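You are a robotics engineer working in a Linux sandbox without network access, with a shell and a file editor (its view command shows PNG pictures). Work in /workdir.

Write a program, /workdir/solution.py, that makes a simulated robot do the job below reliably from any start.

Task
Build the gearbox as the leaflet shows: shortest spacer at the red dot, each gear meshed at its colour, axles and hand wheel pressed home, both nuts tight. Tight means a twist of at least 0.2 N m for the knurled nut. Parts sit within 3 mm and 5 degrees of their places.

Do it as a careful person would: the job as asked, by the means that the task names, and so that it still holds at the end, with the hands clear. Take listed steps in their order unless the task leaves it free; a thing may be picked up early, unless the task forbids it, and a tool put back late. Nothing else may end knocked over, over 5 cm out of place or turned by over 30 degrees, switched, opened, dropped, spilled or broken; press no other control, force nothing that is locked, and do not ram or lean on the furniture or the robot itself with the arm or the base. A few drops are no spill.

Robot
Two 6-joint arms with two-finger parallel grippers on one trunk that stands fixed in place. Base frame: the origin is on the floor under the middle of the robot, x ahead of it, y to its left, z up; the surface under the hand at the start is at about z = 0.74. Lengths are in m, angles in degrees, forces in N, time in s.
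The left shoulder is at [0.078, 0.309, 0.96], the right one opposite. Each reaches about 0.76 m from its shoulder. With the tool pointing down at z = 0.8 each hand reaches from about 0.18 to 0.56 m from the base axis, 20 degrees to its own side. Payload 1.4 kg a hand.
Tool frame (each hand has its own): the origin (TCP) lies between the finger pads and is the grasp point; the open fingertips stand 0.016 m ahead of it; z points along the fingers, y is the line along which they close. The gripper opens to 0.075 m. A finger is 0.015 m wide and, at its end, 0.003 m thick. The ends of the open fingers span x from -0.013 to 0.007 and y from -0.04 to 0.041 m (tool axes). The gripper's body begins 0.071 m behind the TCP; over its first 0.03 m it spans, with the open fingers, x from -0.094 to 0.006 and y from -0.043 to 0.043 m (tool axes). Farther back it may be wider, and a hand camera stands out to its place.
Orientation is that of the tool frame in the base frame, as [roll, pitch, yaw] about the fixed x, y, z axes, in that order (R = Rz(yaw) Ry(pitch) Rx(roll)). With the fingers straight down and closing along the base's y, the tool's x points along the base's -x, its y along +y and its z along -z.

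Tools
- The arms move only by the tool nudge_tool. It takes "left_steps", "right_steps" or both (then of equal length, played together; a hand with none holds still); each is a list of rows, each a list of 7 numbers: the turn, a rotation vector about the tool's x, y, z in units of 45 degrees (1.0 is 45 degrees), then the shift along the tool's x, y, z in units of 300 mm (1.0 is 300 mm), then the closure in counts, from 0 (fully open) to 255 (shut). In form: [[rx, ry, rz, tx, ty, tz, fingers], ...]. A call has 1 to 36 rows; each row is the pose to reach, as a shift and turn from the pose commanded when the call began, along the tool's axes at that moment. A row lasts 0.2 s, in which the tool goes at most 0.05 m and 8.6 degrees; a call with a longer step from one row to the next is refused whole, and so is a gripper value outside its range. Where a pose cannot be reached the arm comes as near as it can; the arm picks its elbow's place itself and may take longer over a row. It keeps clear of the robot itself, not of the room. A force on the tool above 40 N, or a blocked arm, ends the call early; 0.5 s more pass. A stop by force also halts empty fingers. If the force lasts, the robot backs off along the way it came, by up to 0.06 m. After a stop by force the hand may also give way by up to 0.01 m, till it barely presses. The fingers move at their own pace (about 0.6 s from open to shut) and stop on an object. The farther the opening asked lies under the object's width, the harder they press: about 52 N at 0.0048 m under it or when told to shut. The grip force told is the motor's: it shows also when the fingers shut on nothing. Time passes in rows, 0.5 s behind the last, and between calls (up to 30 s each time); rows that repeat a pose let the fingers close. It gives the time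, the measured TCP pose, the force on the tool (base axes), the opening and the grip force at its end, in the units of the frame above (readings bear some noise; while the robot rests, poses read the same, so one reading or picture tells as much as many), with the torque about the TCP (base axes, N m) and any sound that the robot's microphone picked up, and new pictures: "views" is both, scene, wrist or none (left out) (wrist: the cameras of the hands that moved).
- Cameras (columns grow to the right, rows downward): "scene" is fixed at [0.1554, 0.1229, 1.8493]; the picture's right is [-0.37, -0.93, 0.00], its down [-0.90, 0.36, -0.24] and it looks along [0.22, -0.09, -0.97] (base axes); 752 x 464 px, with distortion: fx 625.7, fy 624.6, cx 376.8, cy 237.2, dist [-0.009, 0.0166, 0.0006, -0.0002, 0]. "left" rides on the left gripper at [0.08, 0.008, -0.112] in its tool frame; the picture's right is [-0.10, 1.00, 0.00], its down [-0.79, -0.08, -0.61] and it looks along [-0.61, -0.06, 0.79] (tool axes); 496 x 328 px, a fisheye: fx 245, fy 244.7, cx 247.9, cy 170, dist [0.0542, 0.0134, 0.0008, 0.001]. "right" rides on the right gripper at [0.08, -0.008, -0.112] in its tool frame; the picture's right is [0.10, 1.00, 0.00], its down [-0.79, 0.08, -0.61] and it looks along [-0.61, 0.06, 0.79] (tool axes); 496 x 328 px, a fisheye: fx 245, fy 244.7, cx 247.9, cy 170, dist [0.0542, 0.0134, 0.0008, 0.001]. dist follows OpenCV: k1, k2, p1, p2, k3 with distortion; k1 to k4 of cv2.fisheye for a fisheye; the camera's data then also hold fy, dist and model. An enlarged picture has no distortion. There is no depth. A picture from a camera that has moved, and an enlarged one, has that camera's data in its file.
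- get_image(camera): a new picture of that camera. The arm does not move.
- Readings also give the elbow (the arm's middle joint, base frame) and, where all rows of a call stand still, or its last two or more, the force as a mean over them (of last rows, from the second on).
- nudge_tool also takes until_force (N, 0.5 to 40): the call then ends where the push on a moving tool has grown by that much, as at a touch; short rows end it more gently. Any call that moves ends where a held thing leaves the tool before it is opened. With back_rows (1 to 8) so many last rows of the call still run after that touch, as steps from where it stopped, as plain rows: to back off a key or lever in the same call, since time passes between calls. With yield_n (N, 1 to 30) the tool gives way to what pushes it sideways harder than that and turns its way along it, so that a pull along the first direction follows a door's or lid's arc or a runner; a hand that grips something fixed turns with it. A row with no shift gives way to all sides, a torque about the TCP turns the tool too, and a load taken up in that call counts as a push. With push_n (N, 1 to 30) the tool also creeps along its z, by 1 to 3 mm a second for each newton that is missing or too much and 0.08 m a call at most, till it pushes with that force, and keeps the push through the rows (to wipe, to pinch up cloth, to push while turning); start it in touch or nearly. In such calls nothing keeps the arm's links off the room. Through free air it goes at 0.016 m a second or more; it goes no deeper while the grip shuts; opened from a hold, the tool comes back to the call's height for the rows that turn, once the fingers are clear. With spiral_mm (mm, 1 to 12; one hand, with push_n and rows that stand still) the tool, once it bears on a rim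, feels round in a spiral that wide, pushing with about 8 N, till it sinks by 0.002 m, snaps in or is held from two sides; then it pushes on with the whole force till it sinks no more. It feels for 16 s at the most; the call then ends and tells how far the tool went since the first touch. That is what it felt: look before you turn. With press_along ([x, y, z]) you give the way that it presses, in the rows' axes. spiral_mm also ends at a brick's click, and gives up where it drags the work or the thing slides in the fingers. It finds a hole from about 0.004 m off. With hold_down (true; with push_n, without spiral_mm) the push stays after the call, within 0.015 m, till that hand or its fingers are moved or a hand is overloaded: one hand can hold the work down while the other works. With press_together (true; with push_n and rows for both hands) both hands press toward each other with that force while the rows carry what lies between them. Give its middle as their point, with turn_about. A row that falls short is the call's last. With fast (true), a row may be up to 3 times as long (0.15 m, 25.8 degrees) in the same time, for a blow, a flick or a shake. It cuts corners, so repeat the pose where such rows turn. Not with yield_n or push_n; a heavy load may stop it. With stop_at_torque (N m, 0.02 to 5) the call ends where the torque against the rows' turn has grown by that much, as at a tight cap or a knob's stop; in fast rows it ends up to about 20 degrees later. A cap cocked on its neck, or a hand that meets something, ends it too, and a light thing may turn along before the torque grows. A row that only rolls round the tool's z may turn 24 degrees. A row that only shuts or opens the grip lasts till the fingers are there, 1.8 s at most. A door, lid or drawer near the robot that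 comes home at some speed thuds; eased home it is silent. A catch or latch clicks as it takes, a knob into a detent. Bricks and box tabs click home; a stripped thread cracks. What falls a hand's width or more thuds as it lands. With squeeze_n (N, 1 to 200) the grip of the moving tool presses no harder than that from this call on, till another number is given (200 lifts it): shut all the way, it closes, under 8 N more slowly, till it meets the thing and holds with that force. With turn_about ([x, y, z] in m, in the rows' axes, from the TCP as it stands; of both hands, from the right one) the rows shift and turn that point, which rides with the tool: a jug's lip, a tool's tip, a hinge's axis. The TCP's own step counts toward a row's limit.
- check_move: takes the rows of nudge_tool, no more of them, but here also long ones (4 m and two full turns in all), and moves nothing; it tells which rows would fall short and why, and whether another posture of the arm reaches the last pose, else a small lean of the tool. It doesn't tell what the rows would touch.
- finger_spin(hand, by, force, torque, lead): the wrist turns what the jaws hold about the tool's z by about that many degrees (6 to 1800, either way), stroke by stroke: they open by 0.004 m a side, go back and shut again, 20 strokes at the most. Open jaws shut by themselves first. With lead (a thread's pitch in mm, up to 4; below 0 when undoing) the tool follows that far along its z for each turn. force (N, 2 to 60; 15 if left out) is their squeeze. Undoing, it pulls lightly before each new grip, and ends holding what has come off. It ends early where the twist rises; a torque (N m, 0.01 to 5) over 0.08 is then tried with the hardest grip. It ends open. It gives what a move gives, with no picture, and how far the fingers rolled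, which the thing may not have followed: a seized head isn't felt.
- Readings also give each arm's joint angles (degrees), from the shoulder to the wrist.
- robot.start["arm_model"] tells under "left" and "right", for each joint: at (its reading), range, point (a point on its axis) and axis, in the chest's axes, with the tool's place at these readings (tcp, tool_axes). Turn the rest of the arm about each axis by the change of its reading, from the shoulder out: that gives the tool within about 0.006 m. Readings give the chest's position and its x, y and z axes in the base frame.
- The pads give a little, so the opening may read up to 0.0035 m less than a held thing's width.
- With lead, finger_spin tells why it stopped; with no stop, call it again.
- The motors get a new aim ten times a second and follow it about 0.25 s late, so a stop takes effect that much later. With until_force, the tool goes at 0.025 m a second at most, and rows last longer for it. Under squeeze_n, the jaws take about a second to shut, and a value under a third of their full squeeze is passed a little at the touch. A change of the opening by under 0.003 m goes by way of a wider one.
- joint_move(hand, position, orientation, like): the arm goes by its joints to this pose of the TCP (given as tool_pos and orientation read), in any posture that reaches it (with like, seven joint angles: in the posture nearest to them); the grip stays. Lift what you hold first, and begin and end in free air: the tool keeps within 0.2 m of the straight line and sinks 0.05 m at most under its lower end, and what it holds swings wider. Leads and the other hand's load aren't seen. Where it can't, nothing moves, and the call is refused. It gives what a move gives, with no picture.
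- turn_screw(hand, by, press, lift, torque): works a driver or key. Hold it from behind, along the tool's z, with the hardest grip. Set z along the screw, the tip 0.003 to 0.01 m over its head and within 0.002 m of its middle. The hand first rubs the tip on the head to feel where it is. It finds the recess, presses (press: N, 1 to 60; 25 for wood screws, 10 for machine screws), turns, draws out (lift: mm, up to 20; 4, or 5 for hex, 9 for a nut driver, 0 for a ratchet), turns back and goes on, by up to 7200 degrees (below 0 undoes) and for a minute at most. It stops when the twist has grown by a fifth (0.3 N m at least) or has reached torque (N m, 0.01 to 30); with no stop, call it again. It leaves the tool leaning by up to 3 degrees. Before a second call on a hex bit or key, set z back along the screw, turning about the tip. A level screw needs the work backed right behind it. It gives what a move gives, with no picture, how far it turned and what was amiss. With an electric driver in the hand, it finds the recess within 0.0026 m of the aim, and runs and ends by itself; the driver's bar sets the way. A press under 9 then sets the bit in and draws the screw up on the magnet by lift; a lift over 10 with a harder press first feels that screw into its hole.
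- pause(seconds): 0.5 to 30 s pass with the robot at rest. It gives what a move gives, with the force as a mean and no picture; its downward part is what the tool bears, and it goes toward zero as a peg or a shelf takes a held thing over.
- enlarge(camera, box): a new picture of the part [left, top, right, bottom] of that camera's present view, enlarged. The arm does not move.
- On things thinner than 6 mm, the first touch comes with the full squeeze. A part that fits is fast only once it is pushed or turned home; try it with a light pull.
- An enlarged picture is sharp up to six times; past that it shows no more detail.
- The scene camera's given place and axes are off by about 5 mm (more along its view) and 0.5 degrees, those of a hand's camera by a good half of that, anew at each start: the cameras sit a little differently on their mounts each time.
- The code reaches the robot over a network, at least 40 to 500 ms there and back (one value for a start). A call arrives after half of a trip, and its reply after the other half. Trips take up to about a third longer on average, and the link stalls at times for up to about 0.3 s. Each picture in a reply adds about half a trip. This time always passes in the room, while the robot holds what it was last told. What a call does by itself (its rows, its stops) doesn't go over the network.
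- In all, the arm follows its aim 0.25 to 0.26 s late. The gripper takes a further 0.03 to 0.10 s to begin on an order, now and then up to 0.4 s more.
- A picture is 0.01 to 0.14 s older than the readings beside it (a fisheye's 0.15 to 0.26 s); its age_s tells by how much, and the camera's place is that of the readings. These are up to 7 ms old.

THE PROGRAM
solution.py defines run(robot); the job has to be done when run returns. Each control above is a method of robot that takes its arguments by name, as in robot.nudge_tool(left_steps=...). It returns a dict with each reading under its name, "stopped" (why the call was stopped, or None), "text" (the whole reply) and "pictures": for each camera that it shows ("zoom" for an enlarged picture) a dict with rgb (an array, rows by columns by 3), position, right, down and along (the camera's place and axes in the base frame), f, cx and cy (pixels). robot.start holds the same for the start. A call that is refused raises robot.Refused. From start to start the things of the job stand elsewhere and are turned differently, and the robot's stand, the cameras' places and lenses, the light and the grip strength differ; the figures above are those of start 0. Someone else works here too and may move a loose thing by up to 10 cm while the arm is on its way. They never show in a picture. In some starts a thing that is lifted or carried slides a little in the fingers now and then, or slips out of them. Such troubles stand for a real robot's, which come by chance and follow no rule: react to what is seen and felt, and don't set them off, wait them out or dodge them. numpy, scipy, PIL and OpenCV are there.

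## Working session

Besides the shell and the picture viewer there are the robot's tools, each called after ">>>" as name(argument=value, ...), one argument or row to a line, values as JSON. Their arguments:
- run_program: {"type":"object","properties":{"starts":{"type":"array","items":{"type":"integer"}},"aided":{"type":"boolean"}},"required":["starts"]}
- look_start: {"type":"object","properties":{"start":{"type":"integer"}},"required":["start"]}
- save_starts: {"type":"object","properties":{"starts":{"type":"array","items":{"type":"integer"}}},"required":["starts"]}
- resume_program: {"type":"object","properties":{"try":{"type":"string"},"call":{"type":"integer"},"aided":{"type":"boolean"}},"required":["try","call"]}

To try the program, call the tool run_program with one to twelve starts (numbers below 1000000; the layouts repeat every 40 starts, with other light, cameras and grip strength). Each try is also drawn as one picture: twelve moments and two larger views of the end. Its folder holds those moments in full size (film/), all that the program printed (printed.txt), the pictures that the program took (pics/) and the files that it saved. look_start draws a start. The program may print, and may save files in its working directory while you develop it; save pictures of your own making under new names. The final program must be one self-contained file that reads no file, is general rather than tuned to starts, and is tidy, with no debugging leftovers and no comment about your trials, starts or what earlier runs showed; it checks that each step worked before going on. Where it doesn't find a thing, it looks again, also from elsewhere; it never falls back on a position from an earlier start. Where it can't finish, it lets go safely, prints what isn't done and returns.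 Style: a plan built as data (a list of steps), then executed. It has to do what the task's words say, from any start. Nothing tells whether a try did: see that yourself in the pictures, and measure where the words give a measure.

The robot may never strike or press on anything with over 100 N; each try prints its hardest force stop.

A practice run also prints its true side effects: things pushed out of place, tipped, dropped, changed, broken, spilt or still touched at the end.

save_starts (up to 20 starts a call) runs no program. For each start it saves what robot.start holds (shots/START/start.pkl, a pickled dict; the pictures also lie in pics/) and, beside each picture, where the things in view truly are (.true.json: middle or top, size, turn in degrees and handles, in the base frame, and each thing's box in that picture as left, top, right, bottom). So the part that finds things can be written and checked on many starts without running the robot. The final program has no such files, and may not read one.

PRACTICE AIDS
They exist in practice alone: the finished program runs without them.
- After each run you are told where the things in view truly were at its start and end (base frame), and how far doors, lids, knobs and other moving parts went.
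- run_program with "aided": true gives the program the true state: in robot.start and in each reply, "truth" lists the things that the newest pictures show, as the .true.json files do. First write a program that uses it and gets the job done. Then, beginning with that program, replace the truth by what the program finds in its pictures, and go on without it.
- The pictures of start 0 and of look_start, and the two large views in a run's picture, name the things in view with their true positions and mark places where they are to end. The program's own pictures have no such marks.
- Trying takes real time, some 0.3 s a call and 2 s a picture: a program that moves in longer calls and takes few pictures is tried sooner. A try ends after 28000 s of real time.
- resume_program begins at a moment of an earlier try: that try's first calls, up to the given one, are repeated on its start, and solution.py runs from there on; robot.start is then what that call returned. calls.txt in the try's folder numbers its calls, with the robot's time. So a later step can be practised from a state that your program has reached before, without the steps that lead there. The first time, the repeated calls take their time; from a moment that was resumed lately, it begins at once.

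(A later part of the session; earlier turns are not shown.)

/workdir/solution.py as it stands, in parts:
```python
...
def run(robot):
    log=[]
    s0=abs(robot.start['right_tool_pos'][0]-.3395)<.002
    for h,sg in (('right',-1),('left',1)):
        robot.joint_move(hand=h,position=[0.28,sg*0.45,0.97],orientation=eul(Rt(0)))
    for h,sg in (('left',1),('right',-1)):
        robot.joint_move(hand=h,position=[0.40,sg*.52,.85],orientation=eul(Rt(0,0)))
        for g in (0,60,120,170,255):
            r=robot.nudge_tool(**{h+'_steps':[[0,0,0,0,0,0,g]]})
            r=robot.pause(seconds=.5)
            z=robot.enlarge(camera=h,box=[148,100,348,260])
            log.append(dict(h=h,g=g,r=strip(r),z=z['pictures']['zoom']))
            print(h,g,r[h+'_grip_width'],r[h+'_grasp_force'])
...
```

```bash
cd /workdir; mkdir -p src
cat > src/10_base.py <<'E'
"""Builds the gearbox with two arms, guided by the hand cameras.

The arms are first calibrated against the base plate, then the bench is surveyed, and the steps
of PLAN are carried out one by one, each checked in pictures before the next begins.
Lengths are in mm, angles in radians, and poses are 4 x 4 matrices in the robot's base frame.
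"""
import itertools
from collections import namedtuple

import cv2
import numpy as np
from scipy.spatial import ConvexHull
from scipy.spatial.transform import Rotation

DEG = np.pi / 180
TABLE = 740.0                   # heights of the bench top and of a tray's floor
TRAY = 744.0
PLATE = 20.0                    # thickness of the base plate
AXLE_X = (-60.45, -20.15, 20.15, 60.45)     # along the plate, from the red dot to the orange one
STUD_X = (-108.0, 108.0)
STUD_TOP = 84.0                 # heights over the plate
AXLE_TOP = 70.0
UP = np.array([0.0, 0.0, 1.0])


class Trouble(Exception):
    """A step did not work out as it should."""


# ---------------------------------------------------------------- geometry

def rot(vector):
    return cv2.Rodrigues(np.asarray(vector, float))[0]


def rotvec(matrix):
    return Rotation.from_matrix(matrix[:3, :3]).as_rotvec()


def pose(place=(0, 0, 0), turn=None):
    result = np.eye(4)
    result[:3, 3] = place
    if turn is not None:
        result[:3, :3] = turn
    return result


def upright(x, y, z, yaw=0.0):
    return pose((x, y, z), rot(yaw * UP))


def twist(six):
    """The pose made of a shift (first three numbers) and a rotation vector (last three)."""
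    return pose(six[:3], rot(six[3:]))


def untwist(matrix):
    return np.r_[matrix[:3, 3], rotvec(matrix)]


def inv(matrix):
    return pose(-matrix[:3, :3].T @ matrix[:3, 3], matrix[:3, :3].T)


def carry(matrix, points):
    return np.asarray(points, float) @ matrix[:3, :3].T + matrix[:3, 3]


def raised(matrix, height):
    return pose(height * UP) @ matrix


def turned(matrix, vector, about):
    """The pose turned by a rotation vector about a point, both given in the base frame."""
    return pose(about, rot(vector)) @ pose(-np.asarray(about)) @ matrix


def yaw_of(matrix):
    return np.arctan2(matrix[1, 0], matrix[0, 0])


def tilt_of(matrix):
    return np.arccos(np.clip(matrix[2, 2], -1, 1))


def wrap(angle, period=2 * np.pi):
    return (angle + period / 2) % period - period / 2


def norm(vectors):
    return np.linalg.norm(vectors, axis=-1)


def unit(vectors):
    return vectors / (norm(vectors)[..., None] + 1e-12)


def radial(angles):
    angles = np.asarray(angles, float)
    return np.stack([np.cos(angles), np.sin(angles), np.zeros_like(angles)], -1)


def span(reach, step):
    count = int(round(reach / step))
    return step * np.arange(-count, count + 1)


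def grid(*axes):
    return np.stack(np.meshgrid(*axes, indexing="ij"), -1).reshape(-1, len(axes)).astype(float)


class Solid:
    """A convex body, for telling what hides or touches what."""

    def __init__(self, corners):
        self.corners = np.asarray(corners, float)
        planes = np.unique(ConvexHull(self.corners).equations.round(6), axis=0)
        self.normals, self.offsets = planes[:, :3], planes[:, 3]

    def distance(self, points):
        return (points @ self.normals.T + self.offsets).max(-1)

    def blocks(self, eye, points, beyond=-0.8):
        """Whether the line of sight to each point, lengthened by `beyond`, meets the body."""
        rays = points - eye
        length = norm(rays)
        rate = (rays / length[:, None]) @ self.normals.T
        cross = -(self.normals @ eye + self.offsets) / np.where(rate == 0, 1e-12, rate)
        enter = np.where(rate < 0, cross, 0).max(1)
        leave = np.where(rate < 0, np.inf, cross).min(1)
        return enter < np.minimum(leave, length + beyond)


def block(xs, ys, zs):
    return Solid(grid(xs, ys, zs))


def drum(radius, low, high, x=0.0):
    ring = radius * radial(np.arange(16) * np.pi / 8)
    return Solid(np.vstack([ring + (x, 0, low), ring + (x, 0, high)]))


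E
cat > src/20_arm.py <<'E'
# ---------------------------------------------------------------- the arms

# The arm with its upper arm upright and its forearm level, from the foot of the first joint.
JOINT_POINTS = np.array([[0, 0, 0], [20, 0, 40.9], [20, 0, 304.9], [265, 0, 364.9],
                         [265, 0, 290.9], [265, 0, 290.9]])
JOINT_AXES = np.array([[0, 0, 1], [0, 1, 0], [0, 1, 0], [0, 1, 0], [1, 0, 0], [0, 0, 1]], float)
JOINT_RANGE = DEG * np.array([[-120, 120], [-60, 118], [-70, 85], [-178, -2], [-88, 88],
                              [-118, 118]])
TOOL_DOWN = np.diag([-1.0, 1.0, -1.0])
TOOL_AT_ZERO = pose((221, 0, 124.6), TOOL_DOWN)
LINK_MASS = np.array([0.1, 1.2, 0.9, 0.45, 0.35, 0.7])
LINK_MIDDLE = np.array([[20, 0, 41], [20, 0, 173], [142, 0, 335], [285, 0, 328], [265, 0, 256],
                        [265, 0, 225]])
FULL_OPEN = 75.0
FINGERTIP = 14.5                # how far the fingers stand ahead of the tool's origin

# What an arm's readings leave out, each with its usual value and its spread: joint offsets, sag
# for each N m, the camera's shift and turn on its mount, and the shift and turn of the whole arm.
ERROR_MEAN = np.r_[np.zeros(6), DEG * np.array([0.045, 0.06, 0.45, 1.1]), np.zeros(9),
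                   DEG * np.array([0, -0.8, 0])]
ERROR_SPREAD = np.r_[DEG * np.array([0.7, 1, 1, 4, 4, 4]), DEG * np.array([0.02, 0.06, 0.2, 0.5]),
                     [3, 3, 3], [0.3 * DEG] * 3, [12, 12, 8], DEG * np.array([0.2, 0.5, 0.1])]
MOUNT_ERROR = slice(10, 16)


def link_poses(angles, foot):
    links, link = [], pose(foot)
    for angle, point, axis in zip(angles, JOINT_POINTS, JOINT_AXES):
        turn = rot(angle * axis)
        link = link @ pose(point - turn @ point, turn)
        links.append(link)
    return np.array(links)


def forward(angles, foot):
    return link_poses(angles, foot)[-1] @ TOOL_AT_ZERO


def inverse(tool, foot):
    """The joint angles for a tool pose; out of reach, the elbow comes out straight."""
    wrist = carry(tool, (-44, 0, -166.3)) - foot
    swing = np.arctan2(wrist[1], wrist[0])
    local = rot(-swing * UP) @ tool[:3, :3] @ TOOL_DOWN
    pitch = np.arctan2(local[0, 2], local[2, 2])
    out = np.hypot(wrist[0], wrist[1]) + 74 * np.sin(pitch) - 20
    high = wrist[2] + 74 * np.cos(pitch) - 40.9
    upper, fore = 264.0, np.hypot(245, 60)
    bend = np.arccos(np.clip((out ** 2 + high ** 2 - upper ** 2 - fore ** 2) / (2 * upper * fore),
                             -1, 1))
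    shoulder = np.arctan2(out, high) - np.arctan2(fore * np.sin(bend), upper + fore * np.cos(bend))
    elbow = bend - np.arctan2(245, 60)
    return np.array([swing, shoulder, elbow, pitch - shoulder - elbow,
                     -np.arcsin(np.clip(local[1, 2], -1, 1)), np.arctan2(local[1, 0], local[1, 1])])


def joint_room(angles):
    return np.minimum(angles - JOINT_RANGE[:, 0], JOINT_RANGE[:, 1] - angles).min()


def gravity_torques(links):
    turns, places = links[:, :3, :3], links[:, :3, 3]
    middles, points, axes = (np.einsum("nij,nj->ni", turns, v)
                             for v in (LINK_MIDDLE, JOINT_POINTS, JOINT_AXES))
    lever = np.cumsum((LINK_MASS[:, None] * (middles + places))[::-1], 0)[::-1] \
        - np.cumsum(LINK_MASS[::-1])[::-1, None] * (points + places)
    return 9.81e-3 * (lever[:, 0] * axes[:, 1] - lever[:, 1] * axes[:, 0])


def true_tool(read, foot, error):
    """Where the tool really is when it is read at this pose."""
    angles = inverse(read, foot)
    links = link_poses(angles, foot)
    bent = angles + error[:6] + np.r_[0, error[6:10], 0] * gravity_torques(links)
    return pose(foot) @ twist(error[16:]) @ link_poses(bent, np.zeros(3))[-1] @ inv(links[-1]) @ read


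def tool_turn(yaw, lean=0.0):
    """Fingers down, the camera facing toward `yaw`, the fingertips leant that way by `lean`."""
    return rot(yaw * UP) @ TOOL_DOWN @ rot((0, -lean, 0))


def finger(side, *levels):
    """A piece of a finger, from (z, back edge, inner face, outer face) at each level."""
    return Solid([(x, side * y, z) for z, back, inner, outer in levels
                  for x in (back, 5.7) for y in (inner, outer)])


FINGER_LEVELS = ((FINGERTIP, -5.3, 0, 2.8), (-14.5, -31.3, 0.3, 8), (-44, -60, 2, 21),
                 (-50, -94, 0, 25), (-68, -94, 0, 28))
FINGERS = {side: [finger(side, *FINGER_LEVELS[i:i + 2]) for i in range(4)] for side in (-1, 1)}
HAND_BODY = [block((-94, 7), (-52, 52), (-62, -86)), drum(31, -200, -86, x=-44),
             block((-90, -44), (-20, 20), (-115, -86))]
CAMERA_STALK = block((-15, 94), (-21, 21), (-126, -98))
WRIST_MOTOR = block((235, 365), (-35, 35), (258, 400))


def hand_solids(tool, width):
    solids = [(tool, solid) for solid in HAND_BODY]
    for side, pieces in FINGERS.items():
        at = tool @ pose((0, side * width / 2, 0))
        solids += [(at, piece) for piece in pieces]
    return solids


class Hand:
    """One arm with its gripper and camera. Its poses are true ones unless named `read`."""

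    def __init__(self, robot, name):
        self.robot, self.name = robot, name
        model, start = robot.start["arm_model"][name], robot.start
        self.side = np.sign(model["point"][0][1])
        chest = 1000 * np.round(start["chest position"], 3)
        self.foot = chest + 1000 * np.array(model["point"][0])
        self.lens = start["pictures"][name]
        self.error = ERROR_MEAN.copy()
        self.note(start)
        self.read = pose(chest + 1000 * np.array(model["tcp"]),
                         rot(rotvec(np.array(model["tool_axes"]).T)))
        self.read_mount = inv(self.read) @ camera_pose(self.lens)
        self.aim = self.read            # the pose last commanded, as it would be read
        self.opening = self.width       # the opening last commanded
        self.holds = None               # the part in the fingers, and its pose in the tool's frame
        self.grip = None

    def note(self, reply):
        self.reply = reply
        self.read = pose(1000 * np.array(reply[self.name + "_tool_pos"]), Rotation.from_euler(
            "xyz", reply[self.name + "_orientation"], degrees=True).as_matrix())
        self.width = 1000 * reply[self.name + "_grip_width"]
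        self.force = np.array(reply.get(self.name + "_mean force", reply[self.name + "_ft_force"]))
        return reply

    @property
    def tool(self):
        return true_tool(self.read, self.foot, self.error)

    @property
    def mount(self):
        return self.read_mount @ twist(self.error[MOUNT_ERROR])

    def reading_for(self, tool):
        read = tool
        for _ in range(4):
            read = read @ inv(true_tool(read, self.foot, self.error)) @ tool
        return read

    def angles_for(self, tool):
        """Close to the joint angles that would be read with the tool at this pose."""
        mounted = inv(pose(self.foot) @ twist(self.error[16:])) @ tool
        sag = np.r_[0, self.error[6:10], 0] * (0, 10, 5, 0.3, 0, 0)
        return inverse(mounted, np.zeros(3)) - self.error[:6] - sag

    def room(self, *tools):
        """How far the nearest joint stays from its end at these poses."""
        return min(joint_room(self.angles_for(tool)) for tool in tools)

    def bearing(self, point):
        return np.arctan2(point[1] - self.foot[1], point[0] - self.foot[0])

    def send(self, aims, opening=None, **options):
        """Plays commanded poses, one to a row. Gives why the arm was stopped, or None."""
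        if opening is not None:
            self.opening = float(np.clip(opening, 0, FULL_OPEN))
        closure = 255 * (1 - self.opening / FULL_OPEN)
        for first in range(0, len(aims), 36):
            chunk = aims[first:first + 36]
            steps = [untwist(inv(self.aim) @ aim) for aim in chunk]
            rows = [np.r_[s[3:] / (45 * DEG), s[:3] / 300, closure].tolist() for s in steps]
            reply = self.note(self.robot.nudge_tool(**{self.name + "_steps": rows}, **options))
            gave_way = reply["stopped"] or "push_n" in options or "yield_n" in options
            self.aim = self.read if gave_way else chunk[-1]
            if reply["stopped"]:
                return reply["stopped"]
        return None

    def move(self, *tools, step=25.0, opening=None, **options):
        """Goes in straight lines through these poses, by `step` mm to a row at the most."""
        aims, last = [], self.aim
        for tool in tools:
            way = untwist(inv(last) @ self.reading_for(tool))
            count = 1 + int(max(norm(way[:3]) / step, norm(way[3:]) / min(7 * DEG, step * DEG)))
            aims += [last @ twist(way * (i + 1) / count) for i in range(count)]
            last = aims[-1]
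        return self.send(aims, opening, **options)

    def fingers(self, opening, **options):
        self.send([self.aim], opening, **options)

    def look(self, points=None, margin=4.0):
        """A picture: the whole view, or enlarged round these points of the base frame."""
        if points is None:
            data = self.robot.get_image(camera=self.name)["pictures"][self.name]
        else:
            pixels = lens_pixels(self.lens, carry(inv(self.tool @ self.mount), points))
            size = np.array(self.lens["rgb"].shape[1::-1])
            half = np.minimum(np.maximum(np.ptp(pixels, axis=0) / 2 + margin, 42), size / 2)
            middle = np.clip((pixels.min(0) + pixels.max(0)) / 2, half, size - half)
            box = [int(round(v)) for v in np.r_[middle - half, middle + half]]
            data = self.robot.enlarge(camera=self.name, box=box)["pictures"]["zoom"]
        self.read = camera_pose(data) @ inv(self.read_mount)
        return Picture(data, self)


E
cat > src/30_vision.py <<'E'
# ---------------------------------------------------------------- pictures

# Hue, its half width (degrees) and the least saturation of each paint, with white made neutral.
PAINTS = {"red": (0, 11, 0.55), "orange": (22, 10, 0.62), "brass": (39, 9, 0.68),
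          "yellow": (51, 8, 0.68), "green": (125, 30, 0.35), "teal": (180, 20, 0.35),
          "blue": (220, 20, 0.4), "purple": (272, 24, 0.3)}


def camera_pose(data):
    axes = np.array([data["right"], data["down"], data["along"]], float).T
    return pose(1000 * np.array(data["position"]), rot(rotvec(axes)))


def lens_pixels(lens, points):
    """Pixels of points given in the camera's frame."""
    if lens.get("model") == "fisheye":
        off = np.hypot(points[..., 0], points[..., 1]) + 1e-9
        angle = np.arctan2(off, points[..., 2])
        scale = angle * np.polyval(np.r_[lens["dist"][::-1], 1], angle ** 2) / off
    else:
        scale = 1 / np.maximum(points[..., 2], 1e-3)
    return points[..., :2] * scale[..., None] * (lens["f"], lens.get("fy", lens["f"])) \
        + (lens["cx"], lens["cy"])


def sample(image, pixels):
    """Values of an image at an (n, m, 2) array of pixels."""
    pixels = np.clip(pixels, -9, 9999).astype(np.float32)
    return np.concatenate([cv2.remap(image, pixels[i:i + 30000], None, cv2.INTER_LINEAR,
                                     borderMode=cv2.BORDER_REPLICATE)
                           for i in range(0, len(pixels), 30000)])


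def ramp(values, low, high):
    return np.clip((values - low) / (high - low), 0, 1)


def hidden(eye, points, solids, beyond=-0.8):
    """Which points lie behind any of these (pose, solid) pairs."""
    result = np.zeros(len(points), bool)
    for at, solid in solids:
        back = inv(at)
        result |= solid.blocks(carry(back, eye), carry(back, points), beyond)
    return result


class Picture:
    """A hand camera's picture, with the pose from which it was taken."""

    def __init__(self, data, hand):
        self.lens, self.hand, self.read, self.width = data, hand, hand.read, hand.width
        self.rgb = cv2.GaussianBlur(data["rgb"].astype(np.float32), (0, 0), 0.7)
        self.size = np.array(self.rgb.shape[1::-1])
        self.keys = {}
        self.place()

    def place(self, shift=(0, 0, 0)):
        self.tool = pose(shift) @ true_tool(self.read, self.hand.foot, self.hand.error)
        self.camera = self.tool @ self.hand.mount
        self.eye = self.camera[:3, 3]

    def pixels(self, points):
        return lens_pixels(self.lens, carry(inv(self.camera), points))

    def pixel_size(self, point):
        return norm(point - self.eye) / self.lens["f"]

    def shows(self, points, solids=()):
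        pixels = self.pixels(points)
        inside = ((pixels > 2) & (pixels < self.size - 3)).all(-1)
        return inside & ~hidden(self.eye, points, hand_solids(self.tool, self.width) + list(solids))

    def key(self, paint):
        """An image that is about one higher on things of this paint than beside them."""
        if paint not in self.keys:
            rgb = (self.rgb / self.hand.white).astype(np.float32)
            if paint == "white":
                key = 3 * np.log(rgb.min(2) + 10)
            elif paint == "black":
                key = -2 * np.log(rgb.max(2) + 10)
            else:
                hue, saturation, value = cv2.split(cv2.cvtColor(rgb, cv2.COLOR_RGB2HSV))
                middle, half, least = PAINTS[paint]
                key = ramp(np.abs(wrap(hue - middle, 360)), half + 2, half - 2) \
                    * ramp(saturation, least - 0.06, least + 0.06) * ramp(value, 12, 24)
            self.keys[paint] = key.astype(np.float32)
        return self.keys[paint]


# Points of edges, the way each edge runs, the way out of the thing, and whether it is its outline.
Edges = namedtuple("Edges", "points along outward outline")
Fit = namedtuple("Fit", "pose support information")


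def joined(pieces):
    return Edges(*(np.concatenate(column) for column in zip(*pieces)))


def chosen(edges, mask):
    return Edges(*(column[mask] for column in edges))


def line_edges(start, end, outward, step=2.0, outline=True):
    start, end = np.asarray(start, float), np.asarray(end, float)
    count = max(1, int(round(norm(end - start) / step)))
    points = start + (np.arange(count)[:, None] + 0.5) / count * (end - start)
    return Edges(points, np.tile(unit(end - start), (count, 1)),
                 np.tile(unit(np.asarray(outward, float)), (count, 1)), np.full(count, outline))


def ring_edges(middle, radius, hole=False, outline=True, arc=(0, 2 * np.pi)):
    count = max(3, int((14 + 2 * radius) * (arc[1] - arc[0]) / (2 * np.pi)))
    out = radial(arc[0] + (np.arange(count) + 0.5) / count * (arc[1] - arc[0]))
    return Edges(middle + radius * out, np.cross(UP, out), -out if hole else out,
                 np.full(count, outline))


def plate_edges(length, width, corner, height, step=4.0):
    pieces, x, y = [], length / 2, width / 2
    for quarter, (i, j) in enumerate(((1, 1), (-1, 1), (-1, -1), (1, -1))):
        pieces.append(ring_edges((i * (x - corner), j * (y - corner), height), corner,
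                                 arc=(quarter * np.pi / 2, (quarter + 1) * np.pi / 2)))
    for s in (-1, 1):
        pieces.append(line_edges((corner - x, s * y, height), (x - corner, s * y, height),
                                 (0, s, 0), step))
        pieces.append(line_edges((s * x, corner - y, height), (s * x, y - corner, height),
                                 (s, 0, 0), step))
    return joined(pieces)


def edges_in_view(picture, shape, at, solids):
    """The shape's edges that the picture shows, their pixels, and their outward normals there."""
    edges = shape.edges(carry(inv(at), picture.eye))
    edges = chosen(edges, picture.shows(carry(at, edges.points), solids))
    pixels, ahead, outside = (picture.pixels(carry(at, edges.points + 0.05 * way))
                              for way in (0, edges.along, edges.outward))
    normals = unit((ahead - pixels)[:, ::-1] * (1, -1))
    normals *= np.where(((outside - pixels) * normals).sum(1) < 0, -1, 1)[:, None]
    return edges, pixels, normals


def outline_scores(picture, shape, at, shifts, slack, solids=()):
    """How well the outline shows (up to 1) with the shape shifted by each of `shifts`, and how
    many of its points are in view. An edge counts if it lies within `slack` of its place."""
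    edges, _, normals = edges_in_view(picture, shape.plain, at, solids)
    keep = np.flatnonzero(edges.outline)
    if len(keep) < 6:
        return np.zeros(len(shifts)), 0
    some = keep[np.linspace(0, len(keep) - 1, min(len(keep), 90)).astype(int)]
    pixels = picture.pixels(carry(at, edges.points[some]) + shifts[:, None])
    across = max(1.3, slack / picture.pixel_size(at[:3, 3])) * normals[some]
    if shape.paint == "steel":
        inner, outer = (np.log(sample(picture.rgb, pixels + s * across) + 10) for s in (-1, 1))
        contrast = np.tanh(3 * norm(inner - outer))
    else:
        key = picture.key(shape.paint)
        contrast = np.clip(sample(key, pixels - across) - sample(key, pixels + across), -1, 1)
    return contrast.mean(1), len(keep)


def best_shift(pictures, shape, at, shifts, slack, solids=()):
    """The shifted pose whose outline shows best over all pictures, and its score."""
    total, weight = np.zeros(len(shifts)), 1e-9
    for picture in pictures:
        scores, count = outline_scores(picture, shape, at, shifts, slack, solids)
        total += count * scores
        weight += count
    best = np.argmax(total)
    return pose(shifts[best]) @ at, total[best] / weight


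def find_edges(picture, shape, edges, pixels, normals, reach):
    """How far out along its normal each edge is seen (pixels), and whether it is seen at all."""
    steps = span(reach + 1.5, 0.5)
    places = pixels[:, None] + steps[:, None] * normals[:, None]
    colours = sample(picture.rgb, places)
    change = norm(colours[:, 4:] - colours[:, :-4])
    strength = change / (colours[:, 2:-2].max(2) + 25)
    if shape.paint != "steel":
        key = sample(picture.key(shape.paint), places[:, :-4] - 1.5 * normals[:, None]) \
            - sample(picture.key(shape.paint), places[:, 4:] + 1.5 * normals[:, None])
        strength *= np.where(edges.outline[:, None], ramp(key, 0, 0.3), 1)
    peak = (change[:, 1:-1] >= change[:, :-2]) & (change[:, 1:-1] > change[:, 2:])
    merit = peak * np.tanh(strength[:, 1:-1] / 0.25) * (1 - 0.4 * (steps[3:-3] / reach) ** 2)
    row, best = np.arange(len(pixels)), merit.argmax(1) + 1
    before, here, after = (change[row, best + i] for i in (-1, 0, 1))
    between = np.clip(0.5 * (before - after) / np.minimum(before - 2 * here + after, -1e-6), -1, 1)
    return steps[2:-2][best] + 0.5 * between, peak[row, best - 1] & (strength[row, best] > 0.07)


def fit(pictures, shape, at, spread, reaches, solids=(), play=0.3):
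    """Fits the shape's pose to its edges. `spread` says how far it may shift along and turn about
    its own axes, `reaches` how far edges are sought in each round, and `play` by how much the
    pictures may disagree. The support is the share of the edges in view that were found."""
    size = 6 + 2 * len(pictures)
    weak = np.r_[spread, [play if len(pictures) > 1 else 1e-4] * (size - 6)]
    prior = np.diag(1 / np.maximum(weak, 1e-6) ** 2)
    state = np.zeros(size)
    for reach in reaches:
        now, rows, misses, grains, total = at @ twist(state[:6]), [], [], [], 0
        for i, picture in enumerate(pictures):
            edges, pixels, normals = edges_in_view(picture, shape, now, solids)
            if len(pixels) < 4:
                continue
            grain, own = picture.pixel_size(now[:3, 3]), slice(6 + 2 * i, 8 + 2 * i)
            width = max(2.0, reach / grain)
            miss, seen = find_edges(picture, shape, edges, pixels + state[own] / grain, normals, width)
            row = np.zeros((len(pixels), size))
            row[:, own] = normals / grain
            for j, nudge in enumerate(1e-4 * np.eye(6)):
                moved = picture.pixels(carry(at @ twist(state[:6] + nudge), edges.points))
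                row[:, j] = ((moved - pixels) * normals).sum(1) / 1e-4
            rows.append(row[seen])
            misses.append(miss[seen])
            grains.append(np.full(seen.sum(), width / 4))
            total += len(pixels)
        if total < 10:
            return Fit(at, 0.0, np.zeros((6, 6)))
        rows, misses, grains = (np.concatenate(v) for v in (rows, misses, grains))
        change = np.zeros(size)
        for soft in (4, 2, 1.5, 1, 1, 1):
            weights = 1 / ((soft * grains) ** 2 + (misses - rows @ change) ** 2)
            information = rows.T @ (weights[:, None] * rows)
            change = np.linalg.solve(information + prior, rows.T @ (weights * misses) - prior @ state)
        state += change
    support = (np.abs(misses - rows @ change) < 2 * grains).sum() / total
    return Fit(at @ twist(state[:6]), support, information[:6, :6])


E
cat > src/40_shapes.py <<'E'
# ---------------------------------------------------------------- shapes

class Shape:
    """A rigid thing: its paint, its convex pieces, and the edges that it shows to an eye."""

    def __init__(self, paint, solids, edges=None):
        self.paint, self.solids, self.fixed_edges = paint, solids, edges
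        self.corners = np.vstack([solid.corners for solid in solids])
        self.height = self.corners[:, 2].max()
        self.plain = self               # the same without fine detail, for searching

    def all_edges(self, eye):
        return self.fixed_edges

    def edges(self, eye):
        edges = self.all_edges(eye)
        own = [(np.eye(4), solid) for solid in self.solids]
        return chosen(edges, ~hidden(eye, edges.points + 0.1 * edges.outward, own))


class Round(Shape):
    """A stack of drums (radius, foot, top) on one axis, with a bore from the top."""

    def __init__(self, paint, drums, bore=0.0):
        super().__init__(paint, [drum(*d) for d in drums])
        self.drums, self.bore = drums, bore
        self.radius = max(d[0] for d in drums)

    def all_edges(self, eye):
        pieces, facing = [], np.arctan2(eye[1], eye[0])
        for radius, foot, top in self.drums:
            half = np.arccos(min(1.0, radius / np.hypot(eye[0], eye[1])))
            near, far = (facing - half, facing + half), (facing + half, facing - half + 2 * np.pi)
            for level, open_face in ((top, eye[2] > top), (foot, eye[2] < foot)):
                if open_face:
                    pieces.append(ring_edges(level * UP, radius, arc=far))
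                if half > 0:
                    pieces.append(ring_edges(level * UP, radius, outline=not open_face, arc=near))
            for out in radial(near) if half > 0 else ():
                pieces.append(line_edges(radius * out + foot * UP, radius * out + top * UP, out))
        if self.bore:
            face = self.height if eye[2] > 0 else 0
            pieces.append(ring_edges(face * UP, self.bore, hole=True, outline=False))
        edges = joined(pieces)
        own = [(np.eye(4), solid) for solid in self.solids]
        backed = hidden(eye, edges.points + 0.6 * edges.outward, own, beyond=200)
        return edges._replace(outline=edges.outline & ~backed)


def finger_edges(width):
    pieces = []
    for side in (-1, 1):
        def at(x, thick, z):
            return x, side * (width / 2 + thick), z
        pieces += [line_edges(at(5.7, 3.0, 12), at(5.7, 7.9, -14.5), (0, side, 0)),
                   line_edges(at(5.7, 7.9, -14.5), at(5.7, 18.7, -40), (0, side, 0)),
                   line_edges(at(-6.9, 0, 12), at(-19.4, 0, -1.5), (0, -side, 0)),
                   line_edges(at(-19.4, 0.05, -1.5), at(-47.4, 2.05, -32), (0, -side, 0)),
                   line_edges(at(5.7, 0.4, 13.7), at(5.7, 2.2, 13.7), UP, 0.4)]
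    return joined(pieces)


BASE = Shape("white", [block((-123, 123), (-38, 38), (-PLATE, -0.1))]
             + [drum(3, 0, STUD_TOP, x) for x in STUD_X],
             joined([plate_edges(250, 80, 12.3, 0)]
                    + [ring_edges((x, -31, 0), 5.95, hole=True) for x in AXLE_X]
                    + [ring_edges((x, 0, 0), 4.0, hole=True) for x in AXLE_X]))


E
cat > src/50_calib.py <<'E'
# ---------------------------------------------------------------- calibration

class Calibration:
    """What is known of both arms' errors and of the base plate's place (x, y, yaw)."""

    def __init__(self, hands):
        self.hands, size = hands, len(ERROR_MEAN)
        self.slots = {hand: np.arange(i * size, (i + 1) * size) for i, hand in enumerate(hands)}
        self.mean = np.r_[ERROR_MEAN, ERROR_MEAN, 0, 0, 0]
        self.covariance = np.diag(np.r_[ERROR_SPREAD, ERROR_SPREAD, 1e3, 1e3, 10] ** 2)
        self.state = self.mean.copy()
        self.pending = []

    @staticmethod
    def base_pose(state):
        return upright(state[-3], state[-2], TABLE + PLATE, state[-1])

    @property
    def base(self):
        return self.base_pose(self.state)

    def base_may_have_moved(self, by, to=None):
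        self.settle()
        self.covariance[-3:, -3:] += np.diag([by, by, by / 100]) ** 2
        if to is not None:
            self.state[-3:] = self.mean[-3:] = to[0, 3], to[1, 3], yaw_of(to)

    def saw_base(self, picture, found):
        hand, seen = picture.hand, inv(picture.camera) @ found.pose
        lever = np.eye(6)
        lever[:3, 3:] = np.cross(np.eye(3), carry(inv(found.pose), picture.tool[:3, 3] + 100 * UP))
        play = lever @ np.diag([0.2] * 3 + [0.06 * DEG] * 3) ** 2 @ lever.T
        noise = 2 * np.linalg.inv(found.information + 1e-6 * np.eye(6)) + play
        scale = np.linalg.inv(np.linalg.cholesky(noise))

        def miss(state):
            error = state[self.slots[hand]]
            camera = true_tool(read, hand.foot, error) @ hand.read_mount @ twist(error[MOUNT_ERROR])
            return scale @ untwist(inv(self.base_pose(state)) @ camera @ seen)
        read = picture.read
        self.add(hand, miss)

    def saw_fingers(self, picture, found):
        hand, seen = picture.hand, inv(picture.camera) @ found.pose
        noise = 4 * np.linalg.inv(found.information + 1e-6 * np.eye(6)) \
            + np.diag([0.15, 0.05, 0.2] + [0.2 * DEG] * 3) ** 2
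        scale = np.linalg.inv(np.linalg.cholesky(noise))
        self.add(hand, lambda state: scale @ untwist(
            hand.read_mount @ twist(state[self.slots[hand]][MOUNT_ERROR]) @ seen))

    def add(self, hand, miss):
        """Takes one more measurement in; those since the last `settle` are weighed afresh."""
        self.pending.append((np.r_[self.slots[hand], len(self.state) + np.arange(-3, 0)], miss))
        prior = np.linalg.inv(self.covariance)
        for _ in range(2):
            information, pull = prior.copy(), prior @ (self.mean - self.state)
            for slots, measured in self.pending:
                now = measured(self.state)
                rows = np.array([measured(self.state + nudge) - now
                                 for nudge in 1e-6 * np.eye(len(self.state))[slots]]) / 1e-6
                information[np.ix_(slots, slots)] += rows @ rows.T
                pull[slots] -= rows @ now
            self.state = self.state + np.linalg.solve(information, pull)
        self.information = information
        for each, slots in self.slots.items():
            each.error = self.state[slots]

    def settle(self):
        if self.pending:
            self.mean, self.covariance = self.state.copy(), np.linalg.inv(self.information)
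            self.pending = []


E
cat > dev/build.py <<'E'
import glob,sys
src=''.join(open(f).read() for f in sorted(glob.glob('/workdir/src/*.py'))).rstrip('\n')+'\n'
open('/workdir/dev/sol.py','w').write(src)
if len(sys.argv)>1:
    if sys.argv[1]=='final': open('/workdir/solution.py','w').write(src)
    else: open('/workdir/solution.py','w').write(src+'\n\n'+''.join(open('/workdir/dev/'+f).read() for f in sys.argv[1:]))
E
python3 dev/build.py; cd dev; python3 - <<'E'
from sol import *
import pickle,time,lib0
np.set_printoptions(precision=2,suppress=True,linewidth=200)
class Rb: start=pickle.load(open('../shots/3/start.pkl','rb'))
for n in ('left','right'):
    h=Hand(Rb,n); q=inverse(h.read,h.foot); print(q/DEG,Rb.start[n+'_joint angles'],untwist(inv(forward(q,h.foot))@h.read))
q=np.array([.3,.5,-.2,-.9,.4,1.]); print(inverse(forward(q,h.foot),h.foot), gravity_torques(link_poses(q,h.foot)))
q=np.radians([-20,34,75-90,60-90,90-68,43]); print(gravity_torques(link_poses(q,h.foot)))
t=time.time(); [true_tool(h.read,h.foot,h.error) for _ in range(100)]; print((time.time()-t)*10,'ms')
t=time.time(); [h.room(h.read) for _ in range(100)]; print((time.time()-t)*10,'ms')
E
```

```text
[ 28.89   4.63  14.1  -18.84   0.49 -28.58] [-28.9, 4.6, 0.0, 104.1, 71.1, 90.5, -28.6] [ 0.  0.  0. -0. -0. -0.]
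[ 29.03  12.19   4.71 -17.1    0.32 -28.77] [29.0, 12.2, 0.0, 94.7, 72.9, 89.7, 28.8] [ 0. -0.  0.  0.  0.  0.]
[ 0.3  0.5 -0.2 -0.9  0.4  1. ] [ 0.    9.43  5.71  0.89 -0.18  0.  ]
[ 0.    9.51  5.17  0.36 -0.21  0.  ]
0.2297687530517578 ms
0.06123542785644531 ms
```

```bash
cd /workdir; cat > src/60_bench.py <<'E'
# ---------------------------------------------------------------- getting to know the bench

BASE_CORNERS = grid((-128, 128), (-43, 43), (0,))


def swing(hand, tool, **options):
    """Goes to a pose with all joints turning evenly."""
    return hand.move(*joint_path(hand, hand.tool, tool), step=40, **options)


def joint_path(hand, start, end):
    first, last = (inverse(hand.reading_for(tool), hand.foot) for tool in (start, end))
    count = 1 + int(max(np.abs(last - first).max() / (5 * DEG), norm(end[:3, 3] - start[:3, 3]) / 25))
    return [true_tool(forward(first + (last - first) * (i + 1) / count, hand.foot), hand.foot,
                      hand.error) for i in range(count)]


def post(hand, bearing, out, height, yaw=0.0, lean=0.0):
    """A pose told from the arm's foot, with angles in degrees, counted toward its own side."""
    bearing, yaw = hand.side * bearing * DEG, hand.side * yaw * DEG
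    place = np.r_[(hand.foot + out * radial(bearing))[:2], height]
    return pose(place, tool_turn(bearing + yaw, lean * DEG))


def home(hand):
    return post(hand, 35, 230, 990, -35)


def base_candidates(picture, near, reach, yaws, heights=(0,)):
    """Poses of the base plate whose outline shows best, the best first."""
    found, shifts = [], grid(span(reach, 8), span(reach, 8), heights)
    for yaw in yaws:
        found.append(best_shift([picture], BASE_RIM, upright(*near, TABLE + PLATE, yaw), shifts, 7))
    return [at for at, _ in sorted(found, key=lambda f: -f[1])[:4]]


def dot_contrast(picture, base):
    key = picture.key("white")
    plain, dotted = (sample(key, picture.pixels(carry(base, grid(AXLE_X, (y,), (0,))))[None])
                     for y in (31, -31))
    return np.median(plain - dotted)


def fit_base(picture, base, loose, solids=()):
    """Fits the plate in all six ways; it is expected within `loose` mm."""
    reaches = [r for r in (9, 9, 6, 4, 2.5) if r <= loose] + [1.5, 0.8, 0.5]
    return fit([picture], BASE, base, [2 * loose] * 3 + [loose * DEG] * 3, reaches, solids)


def search_base(picture, near, reach):
    best = None
    for guess in base_candidates(picture, near, reach, np.arange(0, 180, 4) * DEG, (-25, 0, 25)):
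        for flip in (0, np.pi):
            found = fit_base(picture, guess @ upright(0, 0, 0, flip), 10)
            if found.support > 0.55 and dot_contrast(picture, found.pose) > 0.7 \
                    and (best is None or found.support > best.support):
                best = found
    return best


def first_sight(hand, calibration):
    """Finds the base plate while the arm's errors are still unknown."""
    for bearing, out, yaw, lean in ((-35, 270, 0, 18), (-45, 300, -10, 25), (-25, 330, -20, 15),
                                    (-50, 280, 15, 10)):
        swing(hand, post(hand, bearing, out, 1030, yaw, lean), opening=FULL_OPEN)
        found = search_base(hand.look(), (450, 50), 240)
        if found is None:
            continue
        picture = hand.look(carry(found.pose, BASE_CORNERS))
        found = fit_base(picture, found.pose, 6)
        if found.support > 0.6:
            white = sample(picture.rgb, picture.pixels(
                carry(found.pose, grid(span(90, 10), (-15, 15, 25), (0,))))[None])[0]
            hand.white = np.median(white / white.mean(1, keepdims=True), 0)
            if not calibration.state[-3:].any():
                calibration.base_may_have_moved(0, found.pose)
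            calibration.saw_base(picture, found)
            return
    raise Trouble("the base plate is not to be seen")


def calibration_poses(hand, base, count):
    """Poses that show the base plate, as unlike in their joint angles as may be."""
    random, tools, angles = np.random.default_rng(0), [], []
    corners = carry(base, BASE_CORNERS)
    for _ in range(4000):
        x, y, z, yaw, lean, roll = random.uniform((-200, -60, 905, -105, -12, -14),
                                                  (20, 260, 980, 105, 35, 14))
        place = np.array([base[0, 3] + x, base[1, 3] + hand.side * y, z])
        tool = pose(place, tool_turn(hand.bearing(place) + yaw * DEG, lean * DEG)
                    @ rot((roll * DEG, 0, 0)))
        pixels = lens_pixels(hand.lens, carry(inv(tool @ hand.mount), corners))
        in_view = (pixels > (30, 15)).all() and (pixels < (465, 190)).all()
        if in_view and place[0] > 260 and hand.room(tool) > 8 * DEG:
            tools.append(tool)
            angles.append(hand.angles_for(tool) * (1.5, 1, 1, 1.5, 2, 0.8))
    gaps, taken = np.full(len(tools), np.inf), [np.argmin(norm(angles - hand.angles_for(hand.tool)))]
    while len(taken) < count:
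        gaps = np.minimum(gaps, norm(angles - angles[taken[-1]]))
        taken.append(np.argmax(gaps))
    return [tools[i] for i in taken]


def calibrate(hand, calibration):
    """Learns the arm's errors from views of the base plate and of its own fingertips."""
    first_sight(hand, calibration)
    pictures = []
    for number, tool in enumerate(calibration_poses(hand, calibration.base, 9)):
        swing(hand, tool)
        wide, base = hand.look(), calibration.base
        pictures.append(wide)
        guess = base_candidates(wide, base[:2, 3], 40, yaw_of(base) + span(8, 2) * DEG)[0]
        found = fit_base(wide, guess, 10)
        picture = hand.look(carry(found.pose, BASE_CORNERS))
        found = fit_base(picture, found.pose, 4)
        if found.support > 0.6:
            calibration.saw_base(picture, found)
    return pictures


def measure_fingers(hand, calibration):
    picture = hand.look(carry(hand.tool, grid((0,), (-48, 48), (-40, 20))))
    shape = Shape("black", [block((0, 1), (0, 1), (-201, -200))], finger_edges(picture.width))
    picture.width = 1000
    guess, _ = best_shift([picture], shape, picture.tool, grid(*[span(9, 1.5)] * 3), 1.2)
    found = fit([picture], shape, guess, [3] * 3 + [0.4 * DEG] * 3, (2, 1.2, 0.6, 0.5))
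    if found.support > 0.75:
        calibration.saw_fingers(picture, found)
    return found.support > 0.75


SURVEY = ((-30, 230, 0), (-30, 400, 15), (-5, 410, 20), (25, 400, 15), (35, 250, 0), (0, 240, 0),
          (0, 330, 8))


E
python3 - <<'E'
s=open('/workdir/src/40_shapes.py').read()
s=s.rstrip('\n')+'\nBASE_RIM = Shape("white", BASE.solids[:1], plate_edges(250, 80, 12.3, 0))\n\n\n'
open('/workdir/src/40_shapes.py','w').write(s)
s=open('/workdir/src/20_arm.py').read()
s=s.replace("        self.error = ERROR_MEAN.copy()\n","        self.error = ERROR_MEAN.copy()\n        self.white = np.ones(3)         # the colour in which its camera shows white\n")
open('/workdir/src/20_arm.py','w').write(s)
E
cat > dev/rec.py <<'E'
import pickle, time
class Recorder:
    def __init__(s,robot):
        s.robot=robot; s.start=robot.start; s.Refused=robot.Refused; s.f=open('calls.pkl','wb'); s.n=0; s.truth=robot.start.get('truth')
        pickle.dump(robot.start,s.f)
    def __getattr__(s,name):
        def call(**k):
            s.n+=1
            try: r=getattr(s.robot,name)(**k)
            except s.Refused as e:
                pickle.dump((name,k,str(e)),s.f); s.f.flush(); raise
            pickle.dump((name,k,r),s.f); s.f.flush(); s.truth=r.get('truth',s.truth); return r
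        return call
E
cat > dev/replay.py <<'E'
import pickle, numpy as np
np.set_printoptions(precision=2,suppress=True,linewidth=200)
def load(d):
    f=open(f'/workdir/runs/{d}/calls.pkl','rb'); st=pickle.load(f); C=[]
    while True:
        try: C.append(pickle.load(f))
        except Exception: break
    return st,C
class End(BaseException): pass
class Replay:
    class Refused(Exception): pass
    def __init__(s,d): s.start,s.C=load(d); s.n=0; s.truth=s.start.get('truth')
    def __getattr__(s,name):
        def call(**k):
            if s.n>=len(s.C): raise End('end')
            n,kk,r=s.C[s.n]
            if n!=name: raise End(f'diverged at {s.n}: {name} vs {n}')
            s.n+=1
            if isinstance(r,str): raise s.Refused(r)
            s.truth=r.get('truth',s.truth)
            return r
        return call
E
cat > dev/x_survey.py <<'E'
def run(robot):
    if not hasattr(type(robot),'Refused') or type(robot).__name__!='Replay': robot=Recorder(robot)
    np.set_printoptions(precision=2,suppress=True,linewidth=200)
    hands=[Hand(robot,'left'),Hand(robot,'right')]; cal=Calibration(hands)
    for h in hands: swing(h,home(h))
    pics=[]; out=[]
    for h in hands:
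        pics+=calibrate(h,cal); ok=0
        for b,o,l in SURVEY:
            swing(h,post(h,b,o,970,0,l)); pics.append(h.look())
            if ok<2: ok+=measure_fingers(h,cal)
        swing(h,home(h)); out.append(ok)
    for p in pics: p.place()
    print(out,len(cal.pending),np.array([norm(m(cal.state)) for _,m in cal.pending]).round(1),cal.state[-3:]/(1,1,DEG))
    for h in hands: h.robot=None
    cal.settle()
    for p in pics: p.keys={}
    pickle.dump((hands,cal,pics),open('survey.pkl','wb')) if 0 else None
    return hands,cal,pics
E
python3 dev/build.py rec.py x_survey.py
```

```text
(no output)
```

>>> run_program(
  starts=[0],
  aided=true,
)

```text
start 0: the program ran to its end; ended at 153 s after 97 calls; force stops 0; side effects: none; picture: runs/008_start0/film.png
truly, at the start (base frame, m): gearbox base middle [0.424, 0.061, 0.792], turned 174.0 degrees; shortest spacer middle [0.383, 0.295, 0.75], turned 178.0 degrees; red gearbox gear middle [0.346, -0.237, 0.755], turned -90.0 degrees; short spacer middle [0.314, 0.5, 0.752], turned 44.0 degrees; blue gearbox gear middle [0.377, -0.406, 0.751], turned 102.0 degrees; long spacer middle [0.41, 0.215, 0.762], turned -141.0 degrees; green gearbox gear middle [0.346, -0.157, 0.755], turned -90.0 degrees; longest spacer middle [0.454, 0.383, 0.768], turned 7.0 degrees; orange gearbox gear middle [0.421, -0.232, 0.761], turned -90.0 degrees; gearbox pillar middle [0.62, -0.204, 0.771], turned 31.0 degrees; gearbox pillar middle [0.565, -0.028, 0.771], turned -160.0 degrees; gearbox bridge middle [0.329, 0.322, 0.759], turned -92.0 degrees; steel axle middle [0.487, 0.396, 0.788], turned -92.0 degrees; steel axle middle [0.485, 0.342, 0.788], turned -92.0 degrees; steel axle middle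 [0.483, 0.287, 0.788], turned -92.0 degrees; steel axle middle [0.481, 0.232, 0.788], turned -92.0 degrees
truly, at the end (base frame, m): gearbox base middle [0.424, 0.061, 0.792], turned 174.0 degrees; shortest spacer middle [0.383, 0.295, 0.75], turned 178.0 degrees; red gearbox gear middle [0.346, -0.237, 0.755], turned -90.0 degrees; short spacer middle [0.314, 0.5, 0.752], turned 44.0 degrees; blue gearbox gear middle [0.377, -0.406, 0.751], turned 102.0 degrees; long spacer middle [0.41, 0.215, 0.762], turned -141.0 degrees; green gearbox gear middle [0.346, -0.157, 0.755], turned -90.0 degrees; longest spacer middle [0.454, 0.383, 0.768], turned 7.0 degrees; orange gearbox gear middle [0.421, -0.232, 0.761], turned -90.0 degrees; gearbox pillar middle [0.62, -0.204, 0.771], turned 31.0 degrees; gearbox pillar middle [0.565, -0.028, 0.771], turned -160.0 degrees; gearbox bridge middle [0.329, 0.322, 0.759], turned -92.0 degrees; steel axle middle [0.487, 0.396, 0.788], turned -92.0 degrees; steel axle middle [0.485, 0.342, 0.788], turned -92.0 degrees; steel axle middle [0.483, 0.287, 0.788], turned -92.0 degrees; steel axle middle [0.481, 0.232, 0.788], turned -92.0 degrees
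[np.int64(2), np.int64(2)] 24 [3.5 2.1 2.4 2.  1.5 1.8 4.6 3.5 3.  2.4 1.  1.1 2.1 1.7 2.  2.1 1.9 4.  3.4 2.3 4.6 3.6 1.2 1.2] [424.19  59.53 173.28]
```

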